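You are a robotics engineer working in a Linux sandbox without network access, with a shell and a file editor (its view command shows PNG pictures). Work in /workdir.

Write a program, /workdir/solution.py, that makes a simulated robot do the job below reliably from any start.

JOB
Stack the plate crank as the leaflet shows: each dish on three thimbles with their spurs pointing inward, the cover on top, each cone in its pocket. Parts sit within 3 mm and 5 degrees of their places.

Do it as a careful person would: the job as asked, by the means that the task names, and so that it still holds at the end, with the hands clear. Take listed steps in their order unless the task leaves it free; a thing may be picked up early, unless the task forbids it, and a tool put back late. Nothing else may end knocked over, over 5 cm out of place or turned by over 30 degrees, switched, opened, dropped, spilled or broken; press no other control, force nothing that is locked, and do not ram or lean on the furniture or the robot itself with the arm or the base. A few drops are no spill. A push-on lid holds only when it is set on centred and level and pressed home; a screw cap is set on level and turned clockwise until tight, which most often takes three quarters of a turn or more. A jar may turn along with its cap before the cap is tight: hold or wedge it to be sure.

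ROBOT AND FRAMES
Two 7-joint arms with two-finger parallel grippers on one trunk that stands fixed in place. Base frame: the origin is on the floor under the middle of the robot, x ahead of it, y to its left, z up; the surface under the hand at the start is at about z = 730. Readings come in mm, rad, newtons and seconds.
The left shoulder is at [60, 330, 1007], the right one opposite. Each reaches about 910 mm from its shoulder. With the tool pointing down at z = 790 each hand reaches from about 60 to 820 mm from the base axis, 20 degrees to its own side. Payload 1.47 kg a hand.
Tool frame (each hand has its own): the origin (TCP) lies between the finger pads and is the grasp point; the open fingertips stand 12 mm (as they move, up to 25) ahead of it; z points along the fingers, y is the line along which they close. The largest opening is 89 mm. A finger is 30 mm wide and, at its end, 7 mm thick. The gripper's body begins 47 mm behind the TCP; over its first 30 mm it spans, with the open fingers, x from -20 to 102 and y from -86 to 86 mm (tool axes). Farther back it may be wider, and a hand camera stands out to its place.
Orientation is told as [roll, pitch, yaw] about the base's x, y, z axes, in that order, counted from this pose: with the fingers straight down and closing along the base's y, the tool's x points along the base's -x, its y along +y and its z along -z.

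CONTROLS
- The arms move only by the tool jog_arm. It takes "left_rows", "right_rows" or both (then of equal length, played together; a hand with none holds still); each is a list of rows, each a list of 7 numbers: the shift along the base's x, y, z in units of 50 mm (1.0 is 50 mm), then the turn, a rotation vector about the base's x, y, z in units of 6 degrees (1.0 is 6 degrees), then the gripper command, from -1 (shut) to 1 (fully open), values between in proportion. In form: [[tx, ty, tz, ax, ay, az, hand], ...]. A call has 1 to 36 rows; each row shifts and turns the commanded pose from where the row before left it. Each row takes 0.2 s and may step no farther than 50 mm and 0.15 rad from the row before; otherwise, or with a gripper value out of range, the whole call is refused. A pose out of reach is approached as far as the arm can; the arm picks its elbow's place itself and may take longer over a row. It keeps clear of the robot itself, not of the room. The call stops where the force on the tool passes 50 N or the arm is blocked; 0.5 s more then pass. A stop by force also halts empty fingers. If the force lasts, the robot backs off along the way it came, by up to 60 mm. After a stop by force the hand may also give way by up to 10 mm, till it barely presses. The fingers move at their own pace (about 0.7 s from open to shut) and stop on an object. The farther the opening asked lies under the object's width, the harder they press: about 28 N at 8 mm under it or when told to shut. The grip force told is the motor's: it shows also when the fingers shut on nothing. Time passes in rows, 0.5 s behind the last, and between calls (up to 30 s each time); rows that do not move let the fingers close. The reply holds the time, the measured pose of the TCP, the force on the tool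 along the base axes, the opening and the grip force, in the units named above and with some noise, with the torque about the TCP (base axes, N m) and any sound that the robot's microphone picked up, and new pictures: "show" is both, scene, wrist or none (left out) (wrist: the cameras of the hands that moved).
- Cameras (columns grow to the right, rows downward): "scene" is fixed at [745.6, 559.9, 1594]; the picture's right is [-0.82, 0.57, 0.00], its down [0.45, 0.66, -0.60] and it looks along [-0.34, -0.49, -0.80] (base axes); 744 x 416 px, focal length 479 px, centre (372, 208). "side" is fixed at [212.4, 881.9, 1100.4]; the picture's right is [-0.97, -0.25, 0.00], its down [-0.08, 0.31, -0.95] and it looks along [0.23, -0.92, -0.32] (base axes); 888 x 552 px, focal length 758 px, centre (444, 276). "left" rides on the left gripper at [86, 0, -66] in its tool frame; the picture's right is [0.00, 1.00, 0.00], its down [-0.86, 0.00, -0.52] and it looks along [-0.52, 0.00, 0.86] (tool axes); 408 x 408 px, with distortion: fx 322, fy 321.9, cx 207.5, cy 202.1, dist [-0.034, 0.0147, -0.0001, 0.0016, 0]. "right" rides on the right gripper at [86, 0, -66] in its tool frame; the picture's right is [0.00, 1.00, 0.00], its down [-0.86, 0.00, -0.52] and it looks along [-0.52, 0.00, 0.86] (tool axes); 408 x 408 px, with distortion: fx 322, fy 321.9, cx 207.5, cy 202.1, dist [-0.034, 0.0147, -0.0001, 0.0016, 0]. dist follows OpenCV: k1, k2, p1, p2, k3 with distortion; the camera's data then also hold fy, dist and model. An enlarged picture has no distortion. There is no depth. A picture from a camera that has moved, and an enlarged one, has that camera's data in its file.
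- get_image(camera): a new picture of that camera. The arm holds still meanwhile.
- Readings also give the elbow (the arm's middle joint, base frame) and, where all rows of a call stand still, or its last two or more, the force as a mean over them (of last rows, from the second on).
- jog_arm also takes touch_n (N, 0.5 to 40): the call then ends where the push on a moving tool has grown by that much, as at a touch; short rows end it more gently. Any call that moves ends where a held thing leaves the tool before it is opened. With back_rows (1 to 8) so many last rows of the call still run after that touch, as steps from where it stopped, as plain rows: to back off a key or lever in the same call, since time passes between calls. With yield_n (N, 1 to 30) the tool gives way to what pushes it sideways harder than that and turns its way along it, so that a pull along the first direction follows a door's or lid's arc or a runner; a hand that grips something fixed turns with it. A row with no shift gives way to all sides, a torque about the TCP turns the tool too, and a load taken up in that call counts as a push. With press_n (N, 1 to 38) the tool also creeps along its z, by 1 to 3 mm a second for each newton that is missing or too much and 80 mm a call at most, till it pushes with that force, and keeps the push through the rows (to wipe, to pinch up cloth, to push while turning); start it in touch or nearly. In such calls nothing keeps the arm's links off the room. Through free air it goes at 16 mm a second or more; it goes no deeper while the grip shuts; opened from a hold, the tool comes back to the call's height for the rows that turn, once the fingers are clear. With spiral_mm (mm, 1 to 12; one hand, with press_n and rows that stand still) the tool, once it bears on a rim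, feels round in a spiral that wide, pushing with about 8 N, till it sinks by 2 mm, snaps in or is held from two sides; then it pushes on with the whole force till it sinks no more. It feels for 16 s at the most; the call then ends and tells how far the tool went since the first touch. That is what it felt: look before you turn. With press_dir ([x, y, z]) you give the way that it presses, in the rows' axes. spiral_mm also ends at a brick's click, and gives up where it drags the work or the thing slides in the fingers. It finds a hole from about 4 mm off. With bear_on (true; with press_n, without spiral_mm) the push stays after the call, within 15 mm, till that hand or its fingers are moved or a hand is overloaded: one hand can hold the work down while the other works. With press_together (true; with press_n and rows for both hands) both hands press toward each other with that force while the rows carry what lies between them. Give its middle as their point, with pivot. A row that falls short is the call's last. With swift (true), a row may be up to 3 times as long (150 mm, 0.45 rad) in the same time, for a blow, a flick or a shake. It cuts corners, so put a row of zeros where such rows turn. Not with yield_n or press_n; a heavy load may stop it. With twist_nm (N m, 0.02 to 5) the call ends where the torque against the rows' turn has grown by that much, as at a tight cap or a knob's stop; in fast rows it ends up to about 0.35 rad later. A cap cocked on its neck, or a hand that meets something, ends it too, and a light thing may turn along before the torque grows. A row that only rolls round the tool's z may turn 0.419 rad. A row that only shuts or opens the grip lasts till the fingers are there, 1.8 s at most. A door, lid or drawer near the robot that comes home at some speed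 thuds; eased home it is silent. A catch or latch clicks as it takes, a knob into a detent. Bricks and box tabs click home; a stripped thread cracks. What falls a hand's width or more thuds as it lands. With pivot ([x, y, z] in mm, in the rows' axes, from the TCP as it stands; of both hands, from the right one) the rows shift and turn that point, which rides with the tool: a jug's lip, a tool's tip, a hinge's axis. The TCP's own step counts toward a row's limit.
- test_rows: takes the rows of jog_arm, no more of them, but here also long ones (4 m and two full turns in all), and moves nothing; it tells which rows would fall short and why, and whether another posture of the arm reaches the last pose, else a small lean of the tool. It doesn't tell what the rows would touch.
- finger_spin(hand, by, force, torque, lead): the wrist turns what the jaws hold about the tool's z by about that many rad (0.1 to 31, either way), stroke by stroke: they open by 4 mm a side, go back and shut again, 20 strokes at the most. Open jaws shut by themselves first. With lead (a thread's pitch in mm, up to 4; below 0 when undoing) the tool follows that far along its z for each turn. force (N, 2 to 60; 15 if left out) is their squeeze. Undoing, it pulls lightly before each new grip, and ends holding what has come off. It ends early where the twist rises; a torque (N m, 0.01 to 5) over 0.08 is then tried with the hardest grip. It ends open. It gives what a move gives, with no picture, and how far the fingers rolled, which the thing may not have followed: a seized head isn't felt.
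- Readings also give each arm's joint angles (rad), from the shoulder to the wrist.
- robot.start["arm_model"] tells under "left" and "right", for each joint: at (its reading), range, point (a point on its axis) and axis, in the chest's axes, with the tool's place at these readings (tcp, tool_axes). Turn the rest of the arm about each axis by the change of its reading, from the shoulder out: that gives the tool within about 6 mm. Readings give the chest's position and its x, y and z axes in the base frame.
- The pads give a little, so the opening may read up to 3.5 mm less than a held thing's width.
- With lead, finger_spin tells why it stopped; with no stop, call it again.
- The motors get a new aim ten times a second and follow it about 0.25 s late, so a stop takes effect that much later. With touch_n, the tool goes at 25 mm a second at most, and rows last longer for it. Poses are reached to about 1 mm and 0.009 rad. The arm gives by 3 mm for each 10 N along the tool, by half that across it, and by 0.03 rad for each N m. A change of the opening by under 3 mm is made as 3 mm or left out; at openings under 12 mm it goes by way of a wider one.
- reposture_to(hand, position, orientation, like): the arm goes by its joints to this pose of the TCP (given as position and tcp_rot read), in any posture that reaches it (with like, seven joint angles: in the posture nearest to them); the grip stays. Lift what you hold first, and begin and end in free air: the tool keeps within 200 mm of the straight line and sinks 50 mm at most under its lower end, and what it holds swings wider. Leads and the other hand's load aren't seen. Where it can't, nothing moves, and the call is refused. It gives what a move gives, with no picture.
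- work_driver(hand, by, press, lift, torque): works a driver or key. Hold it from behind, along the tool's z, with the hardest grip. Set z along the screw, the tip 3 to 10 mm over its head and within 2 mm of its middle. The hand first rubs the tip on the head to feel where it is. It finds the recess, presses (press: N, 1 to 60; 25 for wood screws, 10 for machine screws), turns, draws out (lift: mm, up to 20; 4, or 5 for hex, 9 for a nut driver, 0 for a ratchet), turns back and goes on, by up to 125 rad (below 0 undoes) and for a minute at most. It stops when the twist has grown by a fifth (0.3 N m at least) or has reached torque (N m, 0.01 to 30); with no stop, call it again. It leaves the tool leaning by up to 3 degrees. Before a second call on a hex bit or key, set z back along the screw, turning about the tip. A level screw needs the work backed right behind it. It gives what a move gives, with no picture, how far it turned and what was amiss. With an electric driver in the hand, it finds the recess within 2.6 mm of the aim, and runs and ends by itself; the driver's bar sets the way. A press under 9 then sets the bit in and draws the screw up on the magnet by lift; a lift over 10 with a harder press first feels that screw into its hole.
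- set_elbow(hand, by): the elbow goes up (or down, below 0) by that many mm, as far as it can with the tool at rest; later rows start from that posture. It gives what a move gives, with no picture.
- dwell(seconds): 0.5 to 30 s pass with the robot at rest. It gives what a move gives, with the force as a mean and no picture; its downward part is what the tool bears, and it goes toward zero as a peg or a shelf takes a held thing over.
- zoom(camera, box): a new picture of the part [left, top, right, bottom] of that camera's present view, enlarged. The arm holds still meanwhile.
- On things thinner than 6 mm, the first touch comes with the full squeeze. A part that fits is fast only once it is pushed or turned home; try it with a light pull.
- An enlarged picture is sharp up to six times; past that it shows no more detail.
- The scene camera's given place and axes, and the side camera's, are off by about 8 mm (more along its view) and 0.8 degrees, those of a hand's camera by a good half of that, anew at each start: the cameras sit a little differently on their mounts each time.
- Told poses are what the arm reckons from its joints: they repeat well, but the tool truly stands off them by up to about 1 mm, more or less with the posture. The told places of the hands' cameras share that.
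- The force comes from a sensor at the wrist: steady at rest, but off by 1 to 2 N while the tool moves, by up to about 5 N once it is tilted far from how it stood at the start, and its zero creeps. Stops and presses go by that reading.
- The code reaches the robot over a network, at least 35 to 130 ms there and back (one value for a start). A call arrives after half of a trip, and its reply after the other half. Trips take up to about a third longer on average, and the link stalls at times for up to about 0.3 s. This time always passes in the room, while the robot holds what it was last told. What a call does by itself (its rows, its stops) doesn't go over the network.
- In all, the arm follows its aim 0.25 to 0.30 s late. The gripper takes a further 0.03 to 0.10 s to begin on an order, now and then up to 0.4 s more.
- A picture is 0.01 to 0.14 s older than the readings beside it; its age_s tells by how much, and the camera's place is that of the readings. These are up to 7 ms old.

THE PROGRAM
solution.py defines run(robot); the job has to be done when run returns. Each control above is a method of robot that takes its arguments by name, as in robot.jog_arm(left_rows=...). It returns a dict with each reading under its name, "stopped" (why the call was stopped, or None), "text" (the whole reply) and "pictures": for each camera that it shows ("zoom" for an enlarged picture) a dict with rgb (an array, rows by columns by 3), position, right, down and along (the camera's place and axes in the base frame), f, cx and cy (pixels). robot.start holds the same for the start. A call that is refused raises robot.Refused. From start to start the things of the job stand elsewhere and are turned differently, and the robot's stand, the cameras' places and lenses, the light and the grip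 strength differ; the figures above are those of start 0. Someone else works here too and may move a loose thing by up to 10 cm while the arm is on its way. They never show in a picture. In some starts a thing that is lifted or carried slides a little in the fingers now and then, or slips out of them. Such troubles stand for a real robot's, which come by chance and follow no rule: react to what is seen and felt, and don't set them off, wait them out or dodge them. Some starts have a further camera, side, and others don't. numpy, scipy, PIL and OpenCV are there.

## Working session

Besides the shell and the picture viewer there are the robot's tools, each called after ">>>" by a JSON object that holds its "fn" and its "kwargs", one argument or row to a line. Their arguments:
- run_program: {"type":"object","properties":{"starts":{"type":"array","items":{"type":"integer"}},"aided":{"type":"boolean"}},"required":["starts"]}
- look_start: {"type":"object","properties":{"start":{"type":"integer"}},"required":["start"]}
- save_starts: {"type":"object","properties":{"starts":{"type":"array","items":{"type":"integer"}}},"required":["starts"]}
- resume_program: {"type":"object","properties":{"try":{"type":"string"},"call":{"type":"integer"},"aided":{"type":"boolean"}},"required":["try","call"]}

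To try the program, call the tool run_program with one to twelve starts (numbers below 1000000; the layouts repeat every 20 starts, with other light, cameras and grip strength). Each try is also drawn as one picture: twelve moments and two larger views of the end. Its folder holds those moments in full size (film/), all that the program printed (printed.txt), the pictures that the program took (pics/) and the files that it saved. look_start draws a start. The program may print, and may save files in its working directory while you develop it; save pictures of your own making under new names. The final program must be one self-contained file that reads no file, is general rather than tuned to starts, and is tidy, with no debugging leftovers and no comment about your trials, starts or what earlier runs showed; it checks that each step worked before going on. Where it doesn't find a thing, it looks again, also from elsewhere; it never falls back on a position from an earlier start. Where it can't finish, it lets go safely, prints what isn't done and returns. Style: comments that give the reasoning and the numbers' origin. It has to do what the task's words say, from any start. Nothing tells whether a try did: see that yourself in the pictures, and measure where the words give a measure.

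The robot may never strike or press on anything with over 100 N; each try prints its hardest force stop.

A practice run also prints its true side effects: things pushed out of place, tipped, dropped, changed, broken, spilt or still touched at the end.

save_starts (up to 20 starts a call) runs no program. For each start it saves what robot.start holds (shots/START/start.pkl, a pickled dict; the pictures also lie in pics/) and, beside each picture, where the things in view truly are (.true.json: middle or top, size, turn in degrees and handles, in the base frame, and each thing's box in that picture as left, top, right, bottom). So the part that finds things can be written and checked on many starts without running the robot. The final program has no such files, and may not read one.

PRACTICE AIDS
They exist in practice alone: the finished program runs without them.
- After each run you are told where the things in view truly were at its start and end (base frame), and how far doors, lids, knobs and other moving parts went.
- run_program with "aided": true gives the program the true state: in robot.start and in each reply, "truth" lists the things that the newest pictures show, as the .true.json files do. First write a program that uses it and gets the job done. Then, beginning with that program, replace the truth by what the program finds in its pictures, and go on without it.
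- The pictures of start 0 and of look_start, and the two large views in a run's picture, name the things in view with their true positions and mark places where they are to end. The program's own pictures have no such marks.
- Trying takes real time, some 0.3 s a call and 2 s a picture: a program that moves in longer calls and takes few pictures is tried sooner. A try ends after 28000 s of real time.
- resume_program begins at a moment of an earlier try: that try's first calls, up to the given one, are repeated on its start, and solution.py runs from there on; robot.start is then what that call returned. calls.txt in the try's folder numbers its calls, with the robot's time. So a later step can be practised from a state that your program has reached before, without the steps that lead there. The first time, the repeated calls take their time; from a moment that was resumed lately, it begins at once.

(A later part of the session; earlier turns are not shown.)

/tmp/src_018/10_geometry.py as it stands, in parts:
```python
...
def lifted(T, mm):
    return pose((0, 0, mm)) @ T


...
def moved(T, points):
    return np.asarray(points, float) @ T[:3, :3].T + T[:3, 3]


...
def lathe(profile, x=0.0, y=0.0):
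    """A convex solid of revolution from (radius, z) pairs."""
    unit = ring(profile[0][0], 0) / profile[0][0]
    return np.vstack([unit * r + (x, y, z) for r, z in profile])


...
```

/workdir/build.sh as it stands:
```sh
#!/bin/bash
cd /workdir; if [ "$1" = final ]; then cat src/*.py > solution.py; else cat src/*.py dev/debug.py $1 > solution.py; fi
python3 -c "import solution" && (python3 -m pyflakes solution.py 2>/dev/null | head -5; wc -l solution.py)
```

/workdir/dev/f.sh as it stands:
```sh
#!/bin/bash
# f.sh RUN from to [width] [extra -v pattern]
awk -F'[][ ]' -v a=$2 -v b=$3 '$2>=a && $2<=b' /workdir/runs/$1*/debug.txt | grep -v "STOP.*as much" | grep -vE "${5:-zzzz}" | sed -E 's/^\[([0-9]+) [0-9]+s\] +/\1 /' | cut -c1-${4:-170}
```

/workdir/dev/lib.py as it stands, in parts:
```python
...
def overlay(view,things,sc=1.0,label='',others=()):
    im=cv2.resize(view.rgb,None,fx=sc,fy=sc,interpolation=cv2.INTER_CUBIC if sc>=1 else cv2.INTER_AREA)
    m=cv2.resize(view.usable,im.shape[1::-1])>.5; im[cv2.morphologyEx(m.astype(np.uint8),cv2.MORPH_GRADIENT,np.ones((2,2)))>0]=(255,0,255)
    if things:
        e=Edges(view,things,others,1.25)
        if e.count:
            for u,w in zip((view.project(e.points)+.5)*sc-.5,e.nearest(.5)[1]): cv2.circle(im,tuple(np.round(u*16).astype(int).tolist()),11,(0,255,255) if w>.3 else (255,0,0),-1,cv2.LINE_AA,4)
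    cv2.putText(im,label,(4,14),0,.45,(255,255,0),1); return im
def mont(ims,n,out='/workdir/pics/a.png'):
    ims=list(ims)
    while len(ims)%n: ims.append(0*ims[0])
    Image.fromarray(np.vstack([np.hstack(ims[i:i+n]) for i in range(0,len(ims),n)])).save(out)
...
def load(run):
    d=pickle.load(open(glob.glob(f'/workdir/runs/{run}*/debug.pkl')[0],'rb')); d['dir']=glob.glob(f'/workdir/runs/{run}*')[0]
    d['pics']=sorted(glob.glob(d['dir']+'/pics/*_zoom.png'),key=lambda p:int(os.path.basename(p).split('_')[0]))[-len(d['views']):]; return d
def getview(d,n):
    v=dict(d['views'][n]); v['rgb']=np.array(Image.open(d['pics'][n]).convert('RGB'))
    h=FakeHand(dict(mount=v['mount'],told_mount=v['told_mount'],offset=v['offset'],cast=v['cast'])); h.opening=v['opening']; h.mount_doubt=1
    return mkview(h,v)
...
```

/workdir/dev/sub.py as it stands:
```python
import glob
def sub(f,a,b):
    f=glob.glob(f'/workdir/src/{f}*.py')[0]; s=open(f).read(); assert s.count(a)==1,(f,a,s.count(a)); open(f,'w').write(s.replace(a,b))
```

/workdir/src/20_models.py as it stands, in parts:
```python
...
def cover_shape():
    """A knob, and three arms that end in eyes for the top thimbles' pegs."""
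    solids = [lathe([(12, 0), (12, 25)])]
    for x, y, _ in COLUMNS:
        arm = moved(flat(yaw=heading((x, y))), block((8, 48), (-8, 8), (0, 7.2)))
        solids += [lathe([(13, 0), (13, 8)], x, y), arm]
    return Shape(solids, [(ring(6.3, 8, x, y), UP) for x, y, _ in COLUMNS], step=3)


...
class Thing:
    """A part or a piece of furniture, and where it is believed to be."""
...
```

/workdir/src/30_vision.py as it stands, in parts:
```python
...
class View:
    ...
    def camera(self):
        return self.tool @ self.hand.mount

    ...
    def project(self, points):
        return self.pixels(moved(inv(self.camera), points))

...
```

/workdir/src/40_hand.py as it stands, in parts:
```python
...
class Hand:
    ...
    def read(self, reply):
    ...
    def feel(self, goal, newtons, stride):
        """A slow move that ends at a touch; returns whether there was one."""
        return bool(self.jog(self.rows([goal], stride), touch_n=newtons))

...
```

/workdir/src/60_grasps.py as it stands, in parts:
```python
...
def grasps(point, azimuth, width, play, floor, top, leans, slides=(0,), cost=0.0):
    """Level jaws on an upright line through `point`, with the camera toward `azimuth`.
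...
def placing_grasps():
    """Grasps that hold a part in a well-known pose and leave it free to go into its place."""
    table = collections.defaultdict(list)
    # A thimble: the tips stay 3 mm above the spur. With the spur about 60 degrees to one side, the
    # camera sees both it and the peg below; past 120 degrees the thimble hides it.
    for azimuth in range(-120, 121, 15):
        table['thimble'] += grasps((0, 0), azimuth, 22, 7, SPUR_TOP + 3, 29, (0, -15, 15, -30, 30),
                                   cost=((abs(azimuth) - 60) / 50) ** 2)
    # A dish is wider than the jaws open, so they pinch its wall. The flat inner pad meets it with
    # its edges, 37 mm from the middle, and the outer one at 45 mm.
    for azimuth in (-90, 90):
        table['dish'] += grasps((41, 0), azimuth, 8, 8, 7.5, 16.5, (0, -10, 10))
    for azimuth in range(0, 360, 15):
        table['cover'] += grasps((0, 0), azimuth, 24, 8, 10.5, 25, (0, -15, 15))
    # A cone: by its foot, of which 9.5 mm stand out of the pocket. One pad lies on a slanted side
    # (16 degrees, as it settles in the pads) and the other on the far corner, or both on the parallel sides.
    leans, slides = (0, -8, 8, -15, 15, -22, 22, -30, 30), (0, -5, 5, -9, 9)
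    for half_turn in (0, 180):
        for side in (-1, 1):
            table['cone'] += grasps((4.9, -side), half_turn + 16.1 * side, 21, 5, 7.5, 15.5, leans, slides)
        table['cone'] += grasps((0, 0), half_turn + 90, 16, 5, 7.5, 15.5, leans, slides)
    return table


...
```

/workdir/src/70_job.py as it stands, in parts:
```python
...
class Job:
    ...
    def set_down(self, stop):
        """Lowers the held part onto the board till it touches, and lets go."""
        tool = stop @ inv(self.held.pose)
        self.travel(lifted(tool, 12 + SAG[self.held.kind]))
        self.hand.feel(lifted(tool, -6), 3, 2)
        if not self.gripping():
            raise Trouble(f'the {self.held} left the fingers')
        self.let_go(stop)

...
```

```bash
cd /workdir && dev/f.sh 025_start8 66 200 170 "n27|measure_stack|stock|NONE|short"; echo; dev/f.sh 025_start28 66 200 170 "n27|measure_stack|stock|NONE|short"
```

```text
71 calibrate v15 base q0.65 L6502 (480.7,-14.3,742.0) y2.0 t0.1 d(-1.3,-0.8,0.0|-0.1,0.0,-0.0)
71 find_one v0 board q0.61 L8406 (551.4,-35.4,729.9) y-0.0 t0.1 d(1.4,0.6,-0.1|0.0,-0.1,-0.0)
71 find_one v0 board q0.50 L8515 (551.5,36.9,729.9) y-0.0 t0.1 d(1.5,0.9,-0.1|-0.0,-0.1,-0.8)
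71 find_one v10 leaflet q0.60 L1686 (763.4,-50.6,730.1) y3.0 t0.0 d(-0.6,-0.6,0.1|-0.0,-0.0,1.5)
105 plan purple cone (741.9,-356.4,748.7) y65.3 t84.4 right cost 12.2 to (651.2,-235.5,742.0) y0.0 t0.0 L49/35 w9.5 az-73 lean-35 at[  6. -20.  47.] tw -23/-80 0.4s
106 plan purple cone (651.2,-235.5,742.0) y0.0 t0.0 right cost 2.5 to (565.5,33.4,758.0) y2.0 t0.0 L0/0 w21 az16 lean0 at[ 5. -1. 32.] tw 7/-17 0.5s
111 sight v29 purple cone q0.74 (740.4,-351.8,737.9) y66.9 t63.8 d(-1.6,4.6,-10.8|5.1,20.1,8.2) n25
112 plan purple cone (740.4,-351.8,737.9) y66.9 t63.8 right cost 7.0 to (676.3,-185.5,742.0) y-30.0 t0.0 L29/35 w9.5 az-73 lean-35 at[  6. -20.  47.] tw -14/-114 0.4s
113 plan purple cone (676.3,-185.5,742.0) y-30.0 t0.0 right cost 2.6 to (565.5,33.4,758.0) y2.0 t0.0 L0/0 w21 az16 lean0 at[ 5. -1. 32.] tw -27/-17 0.5s
118 sight v31 purple cone q0.75 (740.3,-351.3,736.7) y67.0 t63.4 d(-0.0,0.5,-1.2|-0.2,0.4,0.1) n25
123 feel False d(0.5,-0.2,0.9|-0.2,0.1,-0.3) [ 0.  -0.1 -0.4] 24.4
124 fingers 0 7.6 [ 0.4  0.4 -0.1]
129 feel True d(0.6,0.3,6.3|0.1,-0.3,0.1) [-1.2 -0.4 -0.2] 0.0
129 !! Trying again: the purple cone left the fingers.
137 plan purple cone (651.8,-163.6,750.0) y138.5 t90.0 right cost 11.3 to (690.5,-185.2,750.1) y-150.0 t90.0 L0/0 w57.0 az163 lean-0 at[ 6. 18. 28.] tw -59/15 0.2s
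138 plan purple cone (690.5,-185.2,750.1) y-150.0 t90.0 right cost 8.3 to (676.3,-160.5,742.0) y180.0 t0.0 L28/62 w9.5 az-107 lean62 at[ 7. 22. 44.] tw 103/59 0.4s
143 sight v36 purple cone q0.77 (650.4,-163.5,750.4) y138.3 t89.8 d(-1.4,0.1,0.4|0.7,0.5,-0.3) n25
148 feel False d(-0.0,-0.1,-0.1|-0.3,-0.2,0.2) [-0.1  0.   0. ] 68.8
149 fingers 0 56.8 [ 0.   0.  -0.2]
154 feel True d(0.0,0.1,6.5|0.1,0.1,-0.0) [0.4 0.1 0.2] 56.8
155 fingers 67.0 66.7 [ 0.2  0.1 -0.2]
157 plan purple cone (690.5,-185.2,750.1) y-150.0 t90.0 right cost 11.1 to (676.3,-160.5,742.0) y60.0 t0.0 L28/62 w9.5 az-107 lean62 at[ 7. 22. 44.] tw 103/-65 0.4s
158 plan purple cone (676.3,-160.5,742.0) y60.0 t0.0 right cost 2.7 to (565.5,33.4,758.0) y2.0 t0.0 L0/0 w21 az-16 lean0 at[ 5.  1. 32.] tw 28/-50 0.5s
163 sight v38 purple cone q0.67 (689.2,-184.8,750.2) y-150.9 t91.6 d(-1.3,0.4,0.1|-1.4,-0.9,-0.4) n25
167 feel False d(-0.6,0.2,0.0|0.0,0.1,0.2) [ 0.7  0.  -0.1] 23.9
168 fingers 0 8.1 [ 0.8  0.2 -0.1]
174 feel True d(-0.1,-0.9,7.3|0.1,0.2,0.1) [1.  0.  0.5] 8.1
175 fingers 19.5 19.6 [ 0.7 -0.1  0.1]
177 plan purple cone (676.3,-160.5,742.0) y60.0 t0.0 right cost 2.7 to (565.5,33.4,758.0) y2.0 t0.0 L0/0 w21 az-16 lean0 at[ 5.  1. 32.] tw 28/-50 0.5s
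181 sight v40 purple cone q0.82 (675.6,-160.1,742.1) y55.9 t0.1 d(-0.7,0.4,0.1|-0.1,-0.0,-4.1) n18
183 feel False d(-0.6,-0.8,0.6|0.1,-0.1,0.1) [ 0.1 -0.1  0. ] 31.5
184 fingers 0 21.2 [ 0.1 -0.1  0. ]
189 measure_held v41 purple cone q0.84 (564.8,33.6,803.3) y2.2 t0.6 d(-0.7,0.0,-0.2|-0.3,-0.5,-0.1) n1
191 feel True d(-0.1,-0.0,6.7|-0.0,0.2,0.1) [-0.3  0.   0. ] 21.2
192 feel True d(-0.3,0.2,4.7|0.1,-0.3,-0.4) [-0.5 -0.4  0.1] 21.2
193 fingers 31 31.5 [ 0.1 -0.2  0. ]
195 check v42 purple cone q0.70 (564.9,33.6,757.9) y1.3 t0.1 d(0.5,-0.1,0.1|-0.1,-0.1,-0.8) n1
195 !! The crank is stacked.

74 calibrate v15 base q0.63 L6411 (480.9,-13.5,742.0) y1.9 t0.0 d(-0.3,0.5,0.0|-0.0,0.0,-0.7)
74 find_one v0 board q0.71 L8203 (550.1,-34.4,730.0) y-0.0 t0.0 d(0.1,1.6,-0.0|0.0,-0.0,-0.0)
74 find_one v0 board q0.55 L7871 (550.1,36.4,729.9) y-0.0 t0.1 d(0.1,0.4,-0.1|0.0,-0.0,-0.0)
74 find_one v0 board q0.53 L5680 (511.5,-34.4,730.0) y-0.0 t0.0 d(1.5,1.6,0.0|-0.0,-0.0,-0.0)
74 find_one v10 leaflet q0.63 L1704 (762.7,-51.0,730.0) y3.3 t0.0 d(-1.3,-5.0,0.0|0.0,-0.0,0.3)
108 plan purple cone (741.4,-353.6,747.5) y69.2 t85.9 right cost 13.2 to (650.1,-234.4,742.0) y0.0 t0.0 L51/35 w9.5 az-73 lean-35 at[  6. -20.  47.] tw -18/-80 0.4s
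109 plan purple cone (650.1,-234.4,742.0) y0.0 t0.0 right cost 2.5 to (564.2,33.6,758.0) y2.5 t0.0 L0/0 w21 az16 lean0 at[ 5. -1. 32.] tw 7/-17 0.5s
114 sight v29 purple cone q0.77 (740.1,-351.0,736.8) y67.6 t63.9 d(-1.3,2.7,-10.7|9.2,20.2,4.4) n25
115 plan purple cone (740.1,-351.0,736.8) y67.6 t63.9 right cost 7.3 to (675.1,-184.4,742.0) y-30.0 t0.0 L29/35 w9.5 az-73 lean-35 at[  6. -20.  47.] tw -13/-114 0.4s
116 plan purple cone (675.1,-184.4,742.0) y-30.0 t0.0 right cost 2.6 to (564.2,33.6,758.0) y2.5 t0.0 L0/0 w21 az16 lean0 at[ 5. -1. 32.] tw -27/-17 0.5s
121 sight v31 purple cone q0.77 (739.8,-350.9,737.0) y67.6 t63.7 d(-0.3,0.0,0.3|-0.1,0.2,0.0) n25
126 feel False d(-0.3,0.4,0.3|0.0,0.1,-0.0) [ 0.8 -0.7  0. ] 24.0
127 fingers 0 7.6 [ 1.3 -0.8  0.4]
132 feel True d(0.8,0.3,7.2|-0.1,0.1,-0.1) [0.3 0.1 0.4] 7.6
133 fingers 19.5 20.0 [0.3 0.2 0.3]
135 plan purple cone (675.1,-184.4,742.0) y-30.0 t0.0 right cost 2.6 to (564.2,33.6,758.0) y2.5 t0.0 L0/0 w21 az16 lean0 at[ 5. -1. 32.] tw -27/-17 0.5s
139 sight v33 purple cone q0.82 (675.9,-184.6,741.9) y-21.9 t0.1 d(0.8,-0.2,-0.1|0.0,0.1,8.1) n18
141 feel False d(-0.5,0.0,0.9|0.1,0.0,-0.0) [ 0.2  0.5 -0.2] 31.3
142 fingers 0 21.3 [ 0.1  0.4 -0.2]
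147 measure_held v34 purple cone q0.84 (562.8,33.7,802.8) y2.7 t1.1 d(-1.3,-0.1,-0.0|0.2,-1.0,-0.0) n1
149 feel True d(-0.1,-0.0,6.2|0.2,0.1,0.1) [-0.5  0.   0.1] 21.3
150 feel True d(-0.5,0.2,6.9|-0.1,0.2,0.2) [-1.7 -0.4 -0.1] 21.3
151 fingers 31 31.6 [-0.4  0.  -0.1]
153 check v35 purple cone q0.76 (564.6,34.2,757.9) y2.9 t0.1 d(0.6,0.3,0.1|0.1,0.1,0.2) n1
153 !! The crank is stacked.
```

```bash
cd /workdir && grep -E "^\[12[4-9] " runs/025_start8/debug.txt | cut -c1-300; sed -n 125,131p runs/025_start8/calls.txt | cut -c1-200;  grep -hE "STOP" runs/025_start28/debug.txt | cut -c1-200 | head -3; grep -l "left the tool" runs/*/debug.txt; grep -h -B6 "left the tool" runs/01[89]*/debug.txt | grep -E "sight|STOP" | cut -c1-150
```

```text
[124 234s]   fingers 0 7.6 [ 0.4  0.4 -0.1]
[129 244s] STOP stopped in row 12 (right hand): the force on the tool changed by as much as was asked; the commanded pose now lies on the row's line, as far along as the tool got [([671.8, -206.8, 790.3], 0.0)]
[129 244s]   feel True d(0.6,0.3,6.3|0.1,-0.3,0.1) [-1.2 -0.4 -0.2] 0.0
[129 244s] !! Trying again: the purple cone left the fingers.
125 234.5 s jog_arm
126 235.7 s jog_arm
127 239.3 s jog_arm
128 240.4 s jog_arm
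129 243.5 s jog_arm
130 245.1 s jog_arm
131 248.8 s jog_arm
[22 39s] STOP stopped in row 10 (right hand): the force on the tool changed by as much as was asked; the commanded pose now lies on the row's line, as far along as the tool got [([482.5, -11.2, 782.2]
[59 95s] STOP stopped in row 10 (left hand): the force on the tool changed by as much as was asked; the commanded pose now lies on the row's line, as far along as the tool got [([480.9, -13.8, 782.4],
[132 255s] STOP stopped in row 12 (right hand): the force on the tool changed by as much as was asked; the commanded pose now lies on the row's line, as far along as the tool got [([671.2, -205.2, 790
runs/019_start51/debug.txt
runs/022_start5/debug.txt
runs/023_start50/debug.txt
runs/023_start52/debug.txt
[343 529s]   sight v68 cover q0.75 (661.1,188.7,742.3) y1.2 t0.0 d(-0.2,-0.1,0.3|0.0,0.0,-0.1) n1
[347 535s] STOP stopped in row 2 (left hand): the held thing left the tool; the commanded pose is now the measured one [([661.5, 189.6, 802.6], 0.0)]
```

```bash
cd /workdir && grep -h -A1 -E "sight v[0-9]+ cover" runs/02[34]*/debug.txt | grep -c sight; for f in runs/019*/debug.txt runs/02[34]*/debug.txt; do grep -A5 -E "sight v[0-9]+ cover" $f | grep -E "fingers 0" | awk '{printf "%s ", $5}'; done; echo; cat > /tmp/s.py <<'E'
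exec(open('/workdir/dev/lib.py').read())
ims=[]
for run,n in (('023_start52',67),('023_start52',72),('023_start50',83)):
    d=load(run); v=getview(d,n); L=[l for l in d['log'] if l[1]==n and l[3][0][0]=='cover'][-1]; t=Thing('cover',L[3][0][1])
    u=v.project(moved(t.pose,[(0,0,12)]))[0]; sc=3
    big=overlay(v,[t],sc); raw=cv2.resize(v.rgb,None,fx=sc,fy=sc,interpolation=cv2.INTER_CUBIC); h=int(30*v.f/norm(v.camera[:3,3]-t.middle)*sc)
    for im in (raw,big): ims.append(cv2.resize(cv2.getRectSubPix(im,(2*h,2*h),tuple((u*sc).tolist())),(380,380)))
mont(ims[::2]+ims[1::2],3)
E
python3 /tmp/s.py
```

```text
21
26.1 26.0 25.6 26.0 26.0 26.0 26.0 26.0 26.0 26.0 26.0 26.0 26.0 26.0 25.6 25.6 25.7 26.0 24.7 25.6 25.6 25.5 25.5 25.9 25.6 25.7 25.5 25.6 26.0 26.1 25.6 25.6 25.6 25.7 26.0 25.2 25.5 
```

View /workdir/pics/a.png

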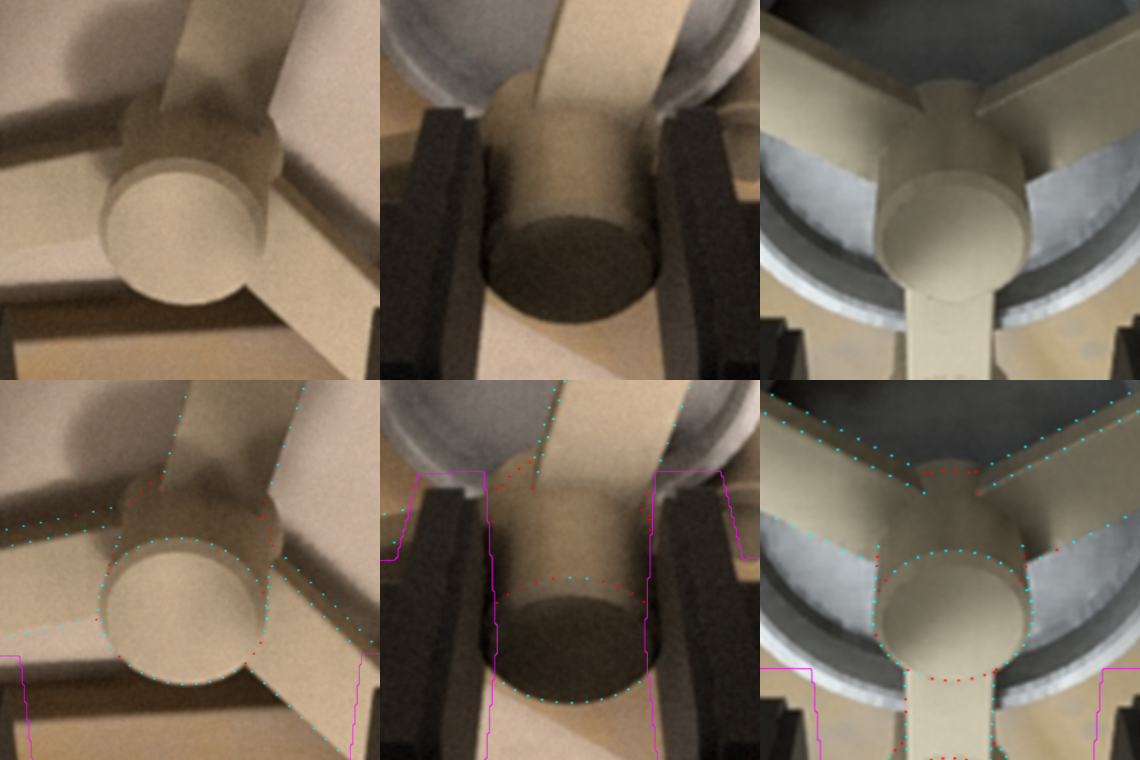

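```bash
cd /workdir && cat > /tmp/e.py <<'E'
exec(open('dev/sub.py').read())
sub('20',"solids = [lathe([(12, 0), (12, 25)])]","solids = [lathe([(13.5, 0), (12, 25)])]")
sub('60',"grasps((0, 0), azimuth, 24, 8, 10.5, 25,","grasps((0, 0), azimuth, 25.5, 7, 10.5, 25,")
sub('70','''        """Lowers the held part onto the board till it touches, and lets go."""''',
'''        """Lets the held part go just above the board: a push could squeeze a cone's spire out of the pads."""''')
sub('70',"self.hand.feel(lifted(tool, -6), 3, 2)","self.hand.feel(lifted(tool, 1.8), 3, 2)")
E
python3 /tmp/e.py; ./build.sh
```

```text
1569 solution.py
```

>>> {"fn": "run_program", "kwargs": {
  "starts": [68,69,88,89,60,61,62,63,65,70],
  "aided": true
}}

```text
start 68: the program ran to its end; ended at 900 s after 512 calls; force stops 0; side effects: none; picture: runs/026_start68/film.png
truly, at the start (base frame, mm): crank base middle [496.0, -13.0, 754.0], turned 92.0 degrees; kiln thimble middle [426.0, -196.0, 761.0], turned 95.0 degrees; kiln thimble middle [501.0, -169.0, 761.0], turned -69.0 degrees; kiln thimble middle [598.0, -173.0, 761.0], turned 144.0 degrees; glazed dish middle [427.0, 309.0, 750.0], turned -81.0 degrees; kiln thimble middle [426.0, -269.0, 761.0], turned 106.0 degrees; kiln thimble middle [505.0, -274.0, 761.0], turned 143.0 degrees; kiln thimble middle [644.0, -72.0, 761.0], turned 179.0 degrees; glazed dish middle [679.0, 144.0, 750.0], turned -5.0 degrees; kiln thimble middle [385.0, -347.0, 761.0], turned 35.0 degrees; kiln thimble middle [486.0, -336.0, 761.0], turned 168.0 degrees; kiln thimble middle [698.0, -444.0, 761.0], turned 123.0 degrees; glazed dish middle [440.0, 155.0, 750.0], turned -90.0 degrees; kiln thimble middle [623.0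, -359.0, 761.0], turned -6.0 degrees; kiln thimble middle [721.0, -292.0, 761.0], turned -70.0 degrees; kiln thimble middle [523.0, -441.0, 761.0], turned 129.0 degrees
truly, at the end (base frame, mm): crank base middle [495.0, -16.0, 754.0], turned 91.0 degrees; kiln thimble middle [506.0, -57.0, 777.0], turned 31.0 degrees; kiln thimble middle [505.0, 27.0, 777.0], turned 151.0 degrees; kiln thimble middle [505.0, 27.0, 807.0], turned 151.0 degrees; glazed dish middle [481.0, -16.0, 775.0], turned -7.0 degrees; kiln thimble middle [433.0, -16.0, 807.0], turned -89.0 degrees; kiln thimble middle [432.0, -16.0, 777.0], turned -89.0 degrees; glazed dish middle [481.0, -16.0, 805.0], turned -126.0 degrees; kiln thimble middle [433.0, -16.0, 837.0], turned -90.0 degrees; kiln thimble middle [505.0, 27.0, 837.0], turned 151.0 degrees; kiln thimble middle [506.0, -58.0, 867.0], turned 31.0 degrees; glazed dish middle [482.0, -16.0, 835.0], turned -29.0 degrees; kiln thimble middle [505.0, 27.0, 867.0], turned 150.0 degrees; kiln thimble middle [507.0, -58.0, 837.0], turned 30.0 degrees; kiln thimble middle [434.0, -16.0, 867.0], turned -89.0 degrees; glazed dish middle [482.0, -15.0, 865.0], turned -164.0 degrees
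[510] The crank is stacked.

start 69: the program ran to its end; ended at 760 s after 450 calls; force stops 0; side effects: none; picture: runs/026_start69/film.png
truly, at the start (base frame, mm): crank base middle [456.0, -170.0, 754.0], turned -80.0 degrees; kiln thimble middle [314.0, -321.0, 761.0], turned 178.0 degrees; kiln thimble middle [403.0, -310.0, 761.0], turned 133.0 degrees; kiln thimble middle [476.0, -307.0, 761.0], turned 120.0 degrees; glazed dish middle [328.0, 273.0, 750.0], turned 99.0 degrees; kiln thimble middle [326.0, -379.0, 761.0], turned 107.0 degrees; kiln thimble middle [405.0, -383.0, 761.0], turned 144.0 degrees; kiln thimble middle [478.0, -381.0, 761.0], turned 131.0 degrees; glazed dish middle [564.0, 1.0, 750.0], turned -172.0 degrees; kiln thimble middle [328.0, -452.0, 761.0], turned 118.0 degrees; kiln thimble middle [398.0, -446.0, 761.0], turned 128.0 degrees; kiln thimble middle [593.0, -503.0, 761.0], turned -70.0 degrees; glazed dish middle [349.0, 13.0, 750.0], turned -74.0 degrees; kiln thimble middle [329.0, -526.0, 761.0], turned 129.0 degrees; kiln thimble middle [432.0, -533.0, 761.0], turned 96.0 degrees; kiln thimble middle [534.0, -535.0, 761.0], turned -62.0 degrees
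truly, at the end (base frame, mm): crank base middle [457.0, -170.0, 754.0], turned -80.0 degrees; kiln thimble middle [453.0, -212.0, 807.0], turned -19.0 degrees; kiln thimble middle [520.0, -159.0, 777.0], turned 100.0 degrees; kiln thimble middle [453.0, -213.0, 777.0], turned -21.0 degrees; glazed dish middle [471.0, -167.0, 775.0], turned -58.0 degrees; kiln thimble middle [441.0, -129.0, 807.0], turned -140.0 degrees; kiln thimble middle [520.0, -160.0, 807.0], turned 100.0 degrees; kiln thimble middle [440.0, -129.0, 777.0], turned -141.0 degrees; glazed dish middle [471.0, -167.0, 805.0], turned -162.0 degrees; kiln thimble middle [519.0, -160.0, 837.0], turned 100.0 degrees; kiln thimble middle [453.0, -213.0, 837.0], turned -20.0 degrees; kiln thimble middle [440.0, -129.0, 837.0], turned -140.0 degrees; glazed dish middle [471.0, -167.0, 835.0], turned -93.0 degrees; kiln thimble middle [440.0, -129.0, 867.0], turned -141.0 degrees; kiln thimble middle [453.0, -212.0, 867.0], turned -20.0 degrees; kiln thimble middle [519.0, -159.0, 867.0], turned 98.0 degrees
[448] The crank is stacked.

start 88: the program ran to its end; ended at 899 s after 550 calls; force stops 0; side effects: none; picture: runs/026_start88/film.png
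truly, at the start (base frame, mm): crank base middle [496.0, -13.0, 754.0], turned 92.0 degrees; kiln thimble middle [426.0, -196.0, 761.0], turned 95.0 degrees; kiln thimble middle [501.0, -169.0, 761.0], turned -69.0 degrees; kiln thimble middle [598.0, -173.0, 761.0], turned 144.0 degrees; glazed dish middle [427.0, 309.0, 750.0], turned -81.0 degrees; kiln thimble middle [426.0, -269.0, 761.0], turned 106.0 degrees; kiln thimble middle [505.0, -274.0, 761.0], turned 143.0 degrees; kiln thimble middle [644.0, -72.0, 761.0], turned 179.0 degrees; glazed dish middle [679.0, 144.0, 750.0], turned -5.0 degrees; kiln thimble middle [385.0, -347.0, 761.0], turned 35.0 degrees; kiln thimble middle [486.0, -336.0, 761.0], turned 168.0 degrees; kiln thimble middle [698.0, -444.0, 761.0], turned 123.0 degrees; glazed dish middle [440.0, 155.0, 750.0], turned -90.0 degrees; kiln thimble middle [623.0, -359.0, 761.0], turned -6.0 degrees; kiln thimble middle [721.0, -292.0, 761.0], turned -70.0 degrees; kiln thimble middle [523.0, -441.0, 761.0], turned 129.0 degrees
truly, at the end (base frame, mm): crank base middle [497.0, 35.0, 754.0], turned 90.0 degrees; kiln thimble middle [508.0, 78.0, 807.0], turned 150.0 degrees; kiln thimble middle [434.0, 36.0, 777.0], turned -91.0 degrees; kiln thimble middle [508.0, -7.0, 777.0], turned 30.0 degrees; glazed dish middle [483.0, 35.0, 775.0], turned -156.0 degrees; kiln thimble middle [508.0, -7.0, 807.0], turned 30.0 degrees; kiln thimble middle [434.0, 36.0, 807.0], turned -90.0 degrees; kiln thimble middle [508.0, 77.0, 777.0], turned 150.0 degrees; glazed dish middle [484.0, 35.0, 805.0], turned 25.0 degrees; kiln thimble middle [435.0, 35.0, 837.0], turned -91.0 degrees; kiln thimble middle [508.0, 78.0, 837.0], turned 151.0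 degrees; kiln thimble middle [508.0, -8.0, 867.0], turned 30.0 degrees; glazed dish middle [484.0, 36.0, 835.0], turned -136.0 degrees; kiln thimble middle [508.0, 78.0, 867.0], turned 149.0 degrees; kiln thimble middle [508.0, -7.0, 837.0], turned 29.0 degrees; kiln thimble middle [435.0, 36.0, 867.0], turned -89.0 degrees
[37] Looking again: the views of the base disagree.
[548] The crank is stacked.

start 89: the program ran to its end; ended at 875 s after 502 calls; force stops 0; side effects: none; picture: runs/026_start89/film.png
truly, at the start (base frame, mm): crank base middle [456.0, -170.0, 754.0], turned -80.0 degrees; kiln thimble middle [314.0, -321.0, 761.0], turned 178.0 degrees; kiln thimble middle [403.0, -310.0, 761.0], turned 133.0 degrees; kiln thimble middle [476.0, -307.0, 761.0], turned 120.0 degrees; glazed dish middle [328.0, 273.0, 750.0], turned 99.0 degrees; kiln thimble middle [326.0, -379.0, 761.0], turned 107.0 degrees; kiln thimble middle [405.0, -383.0, 761.0], turned 144.0 degrees; kiln thimble middle [478.0, -381.0, 761.0], turned 131.0 degrees; glazed dish middle [564.0, 1.0, 750.0], turned -172.0 degrees; kiln thimble middle [328.0, -452.0, 761.0], turned 118.0 degrees; kiln thimble middle [398.0, -446.0, 761.0], turned 128.0 degrees; kiln thimble middle [593.0, -503.0, 761.0], turned -70.0 degrees; glazed dish middle [349.0, 13.0, 750.0], turned -74.0 degrees; kiln thimble middle [329.0, -526.0, 761.0], turned 129.0 degrees; kiln thimble middle [432.0, -533.0, 761.0], turned 96.0 degrees; kiln thimble middle [534.0, -535.0, 761.0], turned -62.0 degrees
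truly, at the end (base frame, mm): crank base middle [512.0, -180.0, 754.0], turned -81.0 degrees; kiln thimble middle [495.0, -140.0, 867.0], turned -140.0 degrees; kiln thimble middle [574.0, -170.0, 777.0], turned 100.0 degrees; kiln thimble middle [509.0, -223.0, 777.0], turned -20.0 degrees; glazed dish middle [525.0, -177.0, 775.0], turned -56.0 degrees; kiln thimble middle [574.0, -170.0, 807.0], turned 100.0 degrees; kiln thimble middle [509.0, -224.0, 807.0], turned -20.0 degrees; kiln thimble middle [495.0, -140.0, 777.0], turned -140.0 degrees; glazed dish middle [525.0, -178.0, 805.0], turned 168.0 degrees; kiln thimble middle [508.0, -224.0, 837.0], turned -20.0 degrees; kiln thimble middle [495.0, -140.0, 807.0], turned -140.0 degrees; kiln thimble middle [574.0, -170.0, 837.0], turned 100.0 degrees; glazed dish middle [526.0, -178.0, 835.0], turned -79.0 degrees; kiln thimble middle [574.0, -170.0, 867.0], turned 100.0 degrees; kiln thimble middle [508.0, -224.0, 867.0], turned -20.0 degrees; kiln thimble middle [496.0, -140.0, 837.0], turned -140.0 degrees
[69] Looking again: the views of the base disagree.
[166] The blue dish stopped 3.4 mm above its seat; aiming again.
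[500] The crank is stacked.

start 60: the program ran to its end; ended at 725 s after 462 calls; force stops 0; side effects: none; picture: runs/026_start60/film.png
truly, at the start (base frame, mm): crank base middle [466.0, -35.0, 754.0], turned -90.0 degrees; kiln thimble middle [376.0, -196.0, 761.0], turned 95.0 degrees; kiln thimble middle [453.0, -201.0, 761.0], turned 132.0 degrees; kiln thimble middle [541.0, -159.0, 761.0], turned 118.0 degrees; glazed dish middle [379.0, 321.0, 750.0], turned -54.0 degrees; kiln thimble middle [352.0, -288.0, 761.0], turned 169.0 degrees; kiln thimble middle [592.0, -229.0, 761.0], turned -114.0 degrees; kiln thimble middle [469.0, -285.0, 761.0], turned 169.0 degrees; glazed dish middle [515.0, 155.0, 750.0], turned -90.0 degrees; kiln thimble middle [589.0, -347.0, 761.0], turned 171.0 degrees; kiln thimble middle [674.0, -374.0, 761.0], turned -115.0 degrees; kiln thimble middle [654.0, -290.0, 761.0], turned 19.0 degrees; glazed dish middle [390.0, 155.0, 750.0], turned -90.0 degrees; kiln thimble middle [466.0, -356.0, 761.0], turned 71.0 degrees; kiln thimble middle [452.0, -415.0, 761.0], turned 115.0 degrees; kiln thimble middle [403.0, -295.0, 761.0], turned 171.0 degrees
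truly, at the end (base frame, mm): crank base middle [467.0, -35.0, 754.0], turned -90.0 degrees; kiln thimble middle [457.0, 8.0, 777.0], turned -150.0 degrees; kiln thimble middle [530.0, -35.0, 777.0], turned 90.0 degrees; kiln thimble middle [457.0, -78.0, 777.0], turned -30.0 degrees; glazed dish middle [481.0, -35.0, 775.0], turned -54.0 degrees; kiln thimble middle [456.0, -77.0, 837.0], turned -30.0 degrees; kiln thimble middle [456.0, -78.0, 807.0], turned -30.0 degrees; kiln thimble middle [530.0, -35.0, 807.0], turned 90.0 degrees; glazed dish middle [481.0, -35.0, 805.0], turned -45.0 degrees; kiln thimble middle [458.0, 7.0, 837.0], turned -150.0 degrees; kiln thimble middle [458.0, 8.0, 867.0], turned -150.0 degrees; kiln thimble middle [530.0, -35.0, 837.0], turned 90.0 degrees; glazed dish middle [481.0, -35.0, 835.0], turned -120.0 degrees; kiln thimble middle [457.0, -77.0, 867.0], turned -30.0 degrees; kiln thimble middle [530.0, -36.0, 867.0], turned 90.0 degrees; kiln thimble middle [457.0, 8.0, 807.0], turned -150.0 degrees
[460] The crank is stacked.

start 61: the program ran to its end; ended at 737 s after 455 calls; force stops 0; side effects: none; picture: runs/026_start61/film.png
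truly, at the start (base frame, mm): crank base middle [376.0, 40.0, 754.0], turned 93.0 degrees; kiln thimble middle [245.0, -158.0, 761.0], turned 15.0 degrees; kiln thimble middle [383.0, -91.0, 761.0], turned -19.0 degrees; kiln thimble middle [266.0, -88.0, 761.0], turned 95.0 degrees; glazed dish middle [267.0, 408.0, 750.0], turned 108.0 degrees; kiln thimble middle [297.0, -219.0, 761.0], turned 39.0 degrees; kiln thimble middle [355.0, -224.0, 761.0], turned 143.0 degrees; kiln thimble middle [458.0, -222.0, 761.0], turned 43.0 degrees; glazed dish middle [415.0, 205.0, 750.0], turned -90.0 degrees; kiln thimble middle [277.0, -293.0, 761.0], turned 117.0 degrees; kiln thimble middle [366.0, -317.0, 761.0], turned 118.0 degrees; kiln thimble middle [475.0, -372.0, 761.0], turned 77.0 degrees; glazed dish middle [290.0, 205.0, 750.0], turned -90.0 degrees; kiln thimble middle [567.0, -304.0, 761.0], turned 158.0 degrees; kiln thimble middle [280.0, -383.0, 761.0], turned 134.0 degrees; kiln thimble middle [557.0, -389.0, 761.0], turned 78.0 degrees
truly, at the end (base frame, mm): crank base middle [376.0, 37.0, 754.0], turned 91.0 degrees; kiln thimble middle [386.0, -5.0, 777.0], turned 31.0 degrees; kiln thimble middle [313.0, 36.0, 777.0], turned -90.0 degrees; kiln thimble middle [385.0, 80.0, 777.0], turned 151.0 degrees; glazed dish middle [361.0, 37.0, 775.0], turned 94.0 degrees; kiln thimble middle [313.0, 36.0, 807.0], turned -89.0 degrees; kiln thimble middle [385.0, 79.0, 807.0], turned 151.0 degrees; kiln thimble middle [387.0, -5.0, 807.0], turned 31.0 degrees; glazed dish middle [361.0, 37.0, 805.0], turned 180.0 degrees; kiln thimble middle [386.0, 79.0, 837.0], turned 151.0 degrees; kiln thimble middle [312.0, 36.0, 837.0], turned -88.0 degrees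; kiln thimble middle [313.0, 36.0, 867.0], turned -89.0 degrees; glazed dish middle [362.0, 37.0, 835.0], turned -119.0 degrees; kiln thimble middle [387.0, -4.0, 837.0], turned 31.0 degrees; kiln thimble middle [386.0, 79.0, 867.0], turned 151.0 degrees; kiln thimble middle [387.0, -5.0, 867.0], turned 31.0 degrees
[82] Trying again: the thimble isn't where it was seen.
[214] Trying again: the right hand ended 0 mm from its goal (stopped in row 2 (right hand): the held thing left the tool; the commanded pose is now the measured one).
[453] The crank is stacked.

start 62: the program ran to its end; ended at 787 s after 464 calls; force stops 0; side effects: none; picture: runs/026_start62/film.png
truly, at the start (base frame, mm): crank base middle [417.0, -185.0, 754.0], turned -90.0 degrees; kiln thimble middle [319.0, -329.0, 761.0], turned 140.0 degrees; kiln thimble middle [430.0, -365.0, 761.0], turned 27.0 degrees; kiln thimble middle [498.0, -370.0, 761.0], turned 96.0 degrees; glazed dish middle [285.0, 110.0, 750.0], turned 180.0 degrees; kiln thimble middle [327.0, -419.0, 761.0], turned 106.0 degrees; kiln thimble middle [405.0, -424.0, 761.0], turned 143.0 degrees; kiln thimble middle [478.0, -423.0, 761.0], turned 130.0 degrees; glazed dish middle [465.0, 5.0, 750.0], turned -90.0 degrees; kiln thimble middle [625.0, -480.0, 761.0], turned -79.0 degrees; kiln thimble middle [323.0, -556.0, 761.0], turned 140.0 degrees; kiln thimble middle [463.0, -492.0, 761.0], turned -158.0 degrees; glazed dish middle [340.0, 5.0, 750.0], turned -90.0 degrees; kiln thimble middle [588.0, -575.0, 761.0], turned -109.0 degrees; kiln thimble middle [330.0, -471.0, 761.0], turned 49.0 degrees; kiln thimble middle [452.0, -576.0, 761.0], turned 177.0 degrees
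truly, at the end (base frame, mm): crank base middle [417.0, -185.0, 754.0], turned -90.0 degrees; kiln thimble middle [407.0, -227.0, 777.0], turned -29.0 degrees; kiln thimble middle [480.0, -185.0, 777.0], turned 90.0 degrees; kiln thimble middle [407.0, -142.0, 777.0], turned -150.0 degrees; glazed dish middle [430.0, -185.0, 775.0], turned 60.0 degrees; kiln thimble middle [407.0, -142.0, 807.0], turned -150.0 degrees; kiln thimble middle [407.0, -228.0, 807.0], turned -30.0 degrees; kiln thimble middle [481.0, -185.0, 807.0], turned 90.0 degrees; glazed dish middle [431.0, -185.0, 805.0], turned -75.0 degrees; kiln thimble middle [481.0, -185.0, 837.0], turned 90.0 degrees; kiln thimble middle [407.0, -227.0, 867.0], turned -29.0 degrees; kiln thimble middle [407.0, -228.0, 837.0], turned -30.0 degrees; glazed dish middle [432.0, -186.0, 835.0], turned -89.0 degrees; kiln thimble middle [407.0, -143.0, 867.0], turned -150.0 degrees; kiln thimble middle [407.0, -143.0, 837.0], turned -150.0 degrees; kiln thimble middle [481.0, -185.0, 867.0], turned 90.0 degrees
[244] Trying again: the thimble isn't where it was seen.
[462] The crank is stacked.

start 63: the program ran to its end; ended at 677 s after 439 calls; force stops 0; side effects: none; picture: runs/026_start63/film.png
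truly, at the start (base frame, mm): crank base middle [454.0, -104.0, 754.0], turned -7.0 degrees; kiln thimble middle [355.0, -343.0, 761.0], turned 145.0 degrees; kiln thimble middle [374.0, -284.0, 761.0], turned 82.0 degrees; kiln thimble middle [597.0, -171.0, 761.0], turned -117.0 degrees; glazed dish middle [382.0, 233.0, 750.0], turned 90.0 degrees; kiln thimble middle [406.0, -359.0, 761.0], turned -7.0 degrees; kiln thimble middle [476.0, -363.0, 761.0], turned 12.0 degrees; kiln thimble middle [535.0, -302.0, 761.0], turned 143.0 degrees; glazed dish middle [524.0, 59.0, 750.0], turned -91.0 degrees; kiln thimble middle [374.0, -436.0, 761.0], turned 116.0 degrees; kiln thimble middle [506.0, -439.0, 761.0], turned 172.0 degrees; kiln thimble middle [627.0, -540.0, 761.0], turned 152.0 degrees; glazed dish middle [399.0, 62.0, 750.0], turned -91.0 degrees; kiln thimble middle [556.0, -435.0, 761.0], turned 161.0 degrees; kiln thimble middle [662.0, -460.0, 761.0], turned -104.0 degrees; kiln thimble middle [340.0, -515.0, 761.0], turned 163.0 degrees
truly, at the end (base frame, mm): crank base middle [454.0, -104.0, 754.0], turned -7.0 degrees; kiln thimble middle [495.0, -120.0, 807.0], turned 51.0 degrees; kiln thimble middle [463.0, -42.0, 777.0], turned 173.0 degrees; kiln thimble middle [495.0, -120.0, 777.0], turned 52.0 degrees; glazed dish middle [456.0, -90.0, 775.0], turned 38.0 degrees; kiln thimble middle [462.0, -42.0, 807.0], turned 173.0 degrees; kiln thimble middle [411.0, -109.0, 807.0], turned -68.0 degrees; kiln thimble middle [411.0, -109.0, 777.0], turned -67.0 degrees; glazed dish middle [457.0, -90.0, 805.0], turned -158.0 degrees; kiln thimble middle [463.0, -42.0, 837.0], turned 174.0 degrees; kiln thimble middle [495.0, -119.0, 837.0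], turned 52.0 degrees; glazed dish middle [457.0, -90.0, 835.0], turned -98.0 degrees; kiln thimble middle [411.0, -109.0, 837.0], turned -67.0 degrees; kiln thimble middle [463.0, -41.0, 867.0], turned 173.0 degrees; glazed dish middle [456.0, -90.0, 865.0], turned 96.0 degrees; crank cover middle [468.0, -100.0, 891.0], turned -128.0 degrees
[437] The crank is stacked.

start 65: the program ran to its end; ended at 743 s after 463 calls; force stops 0; side effects: none; picture: runs/026_start65/film.png
truly, at the start (base frame, mm): crank base middle [367.0, -85.0, 754.0], turned -90.0 degrees; kiln thimble middle [415.0, -220.0, 761.0], turned 8.0 degrees; kiln thimble middle [353.0, -251.0, 761.0], turned 132.0 degrees; kiln thimble middle [486.0, -217.0, 761.0], turned -135.0 degrees; glazed dish middle [257.0, 261.0, 750.0], turned -89.0 degrees; kiln thimble middle [292.0, -297.0, 761.0], turned 115.0 degrees; kiln thimble middle [375.0, -316.0, 761.0], turned 90.0 degrees; kiln thimble middle [438.0, -308.0, 761.0], turned 63.0 degrees; glazed dish middle [415.0, 105.0, 750.0], turned -90.0 degrees; kiln thimble middle [277.0, -393.0, 761.0], turned 117.0 degrees; kiln thimble middle [463.0, -443.0, 761.0], turned 130.0 degrees; kiln thimble middle [550.0, -380.0, 761.0], turned -22.0 degrees; glazed dish middle [301.0, 98.0, 750.0], turned -173.0 degrees; kiln thimble middle [239.0, -479.0, 761.0], turned -122.0 degrees; kiln thimble middle [353.0, -440.0, 761.0], turned -52.0 degrees; kiln thimble middle [439.0, -376.0, 761.0], turned 165.0 degrees
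truly, at the end (base frame, mm): crank base middle [367.0, -85.0, 754.0], turned -90.0 degrees; kiln thimble middle [357.0, -128.0, 777.0], turned -30.0 degrees; kiln thimble middle [356.0, -42.0, 777.0], turned -149.0 degrees; kiln thimble middle [430.0, -85.0, 777.0], turned 90.0 degrees; glazed dish middle [381.0, -85.0, 775.0], turned -180.0 degrees; kiln thimble middle [356.0, -128.0, 807.0], turned -29.0 degrees; kiln thimble middle [431.0, -85.0, 807.0], turned 90.0 degrees; kiln thimble middle [356.0, -42.0, 807.0], turned -149.0 degrees; glazed dish middle [382.0, -85.0, 805.0], turned -32.0 degrees; kiln thimble middle [431.0, -85.0, 837.0], turned 89.0 degrees; kiln thimble middle [357.0, -128.0, 867.0], turned -29.0 degrees; kiln thimble middle [430.0, -85.0, 867.0], turned 89.0 degrees; glazed dish middle [381.0, -85.0, 835.0], turned 156.0 degrees; kiln thimble middle [357.0, -42.0, 867.0], turned -149.0 degrees; kiln thimble middle [357.0, -42.0, 837.0], turned -149.0 degrees; kiln thimble middle [357.0, -127.0, 837.0], turned -30.0 degrees
[244] The thimble stopped 3.1 mm above its seat; aiming again.
[251] Trying again: the thimble sits 0.9 mm and 9.3 degrees off its place (edges matched: 69%).
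[278] Trying again: the thimble isn't where it was seen.
[460] The crank is stacked.

start 70: the program ran to its end; ended at 697 s after 453 calls; force stops 0; side effects: none; picture: runs/026_start70/film.png
truly, at the start (base frame, mm): crank base middle [367.0, -41.0, 754.0], turned -91.0 degrees; kiln thimble middle [270.0, -215.0, 761.0], turned -25.0 degrees; kiln thimble middle [488.0, -154.0, 761.0], turned 168.0 degrees; kiln thimble middle [442.0, -174.0, 761.0], turned -165.0 degrees; glazed dish middle [267.0, 302.0, 750.0], turned 54.0 degrees; kiln thimble middle [273.0, -274.0, 761.0], turned 105.0 degrees; kiln thimble middle [332.0, -272.0, 761.0], turned 84.0 degrees; kiln thimble middle [470.0, -263.0, 761.0], turned 29.0 degrees; glazed dish middle [418.0, 148.0, 750.0], turned -91.0 degrees; kiln thimble middle [260.0, -365.0, 761.0], turned 28.0 degrees; kiln thimble middle [322.0, -393.0, 761.0], turned 70.0 degrees; kiln thimble middle [558.0, -329.0, 761.0], turned -128.0 degrees; glazed dish middle [293.0, 150.0, 750.0], turned -91.0 degrees; kiln thimble middle [395.0, -299.0, 761.0], turned 2.0 degrees; kiln thimble middle [562.0, -398.0, 761.0], turned -106.0 degrees; kiln thimble middle [433.0, -362.0, 761.0], turned 112.0 degrees
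truly, at the end (base frame, mm): crank base middle [367.0, -42.0, 754.0], turned -90.0 degrees; kiln thimble middle [357.0, 1.0, 777.0], turned -150.0 degrees; kiln thimble middle [430.0, -42.0, 777.0], turned 90.0 degrees; kiln thimble middle [357.0, -84.0, 777.0], turned -30.0 degrees; glazed dish middle [381.0, -42.0, 775.0], turned -126.0 degrees; kiln thimble middle [357.0, 1.0, 807.0], turned -150.0 degrees; kiln thimble middle [357.0, -84.0, 807.0], turned -30.0 degrees; kiln thimble middle [430.0, -42.0, 807.0], turned 89.0 degrees; glazed dish middle [382.0, -42.0, 805.0], turned -137.0 degrees; kiln thimble middle [356.0, -84.0, 867.0], turned -31.0 degrees; kiln thimble middle [431.0, -42.0, 867.0], turned 89.0 degrees; kiln thimble middle [358.0, 0.0, 837.0], turned -150.0 degrees; glazed dish middle [381.0, -42.0, 835.0], turned -77.0 degrees; kiln thimble middle [357.0, -84.0, 837.0], turned -31.0 degrees; kiln thimble middle [358.0, 1.0, 867.0], turned -150.0 degrees; kiln thimble middle [431.0, -42.0, 837.0], turned 89.0 degrees
[243] Trying again: the thimble sits 0.7 mm and 9.0 degrees off its place (edges matched: 71%).
[308] The thimble stopped 3.9 mm above its seat; aiming again.
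[451] The crank is stacked.
```

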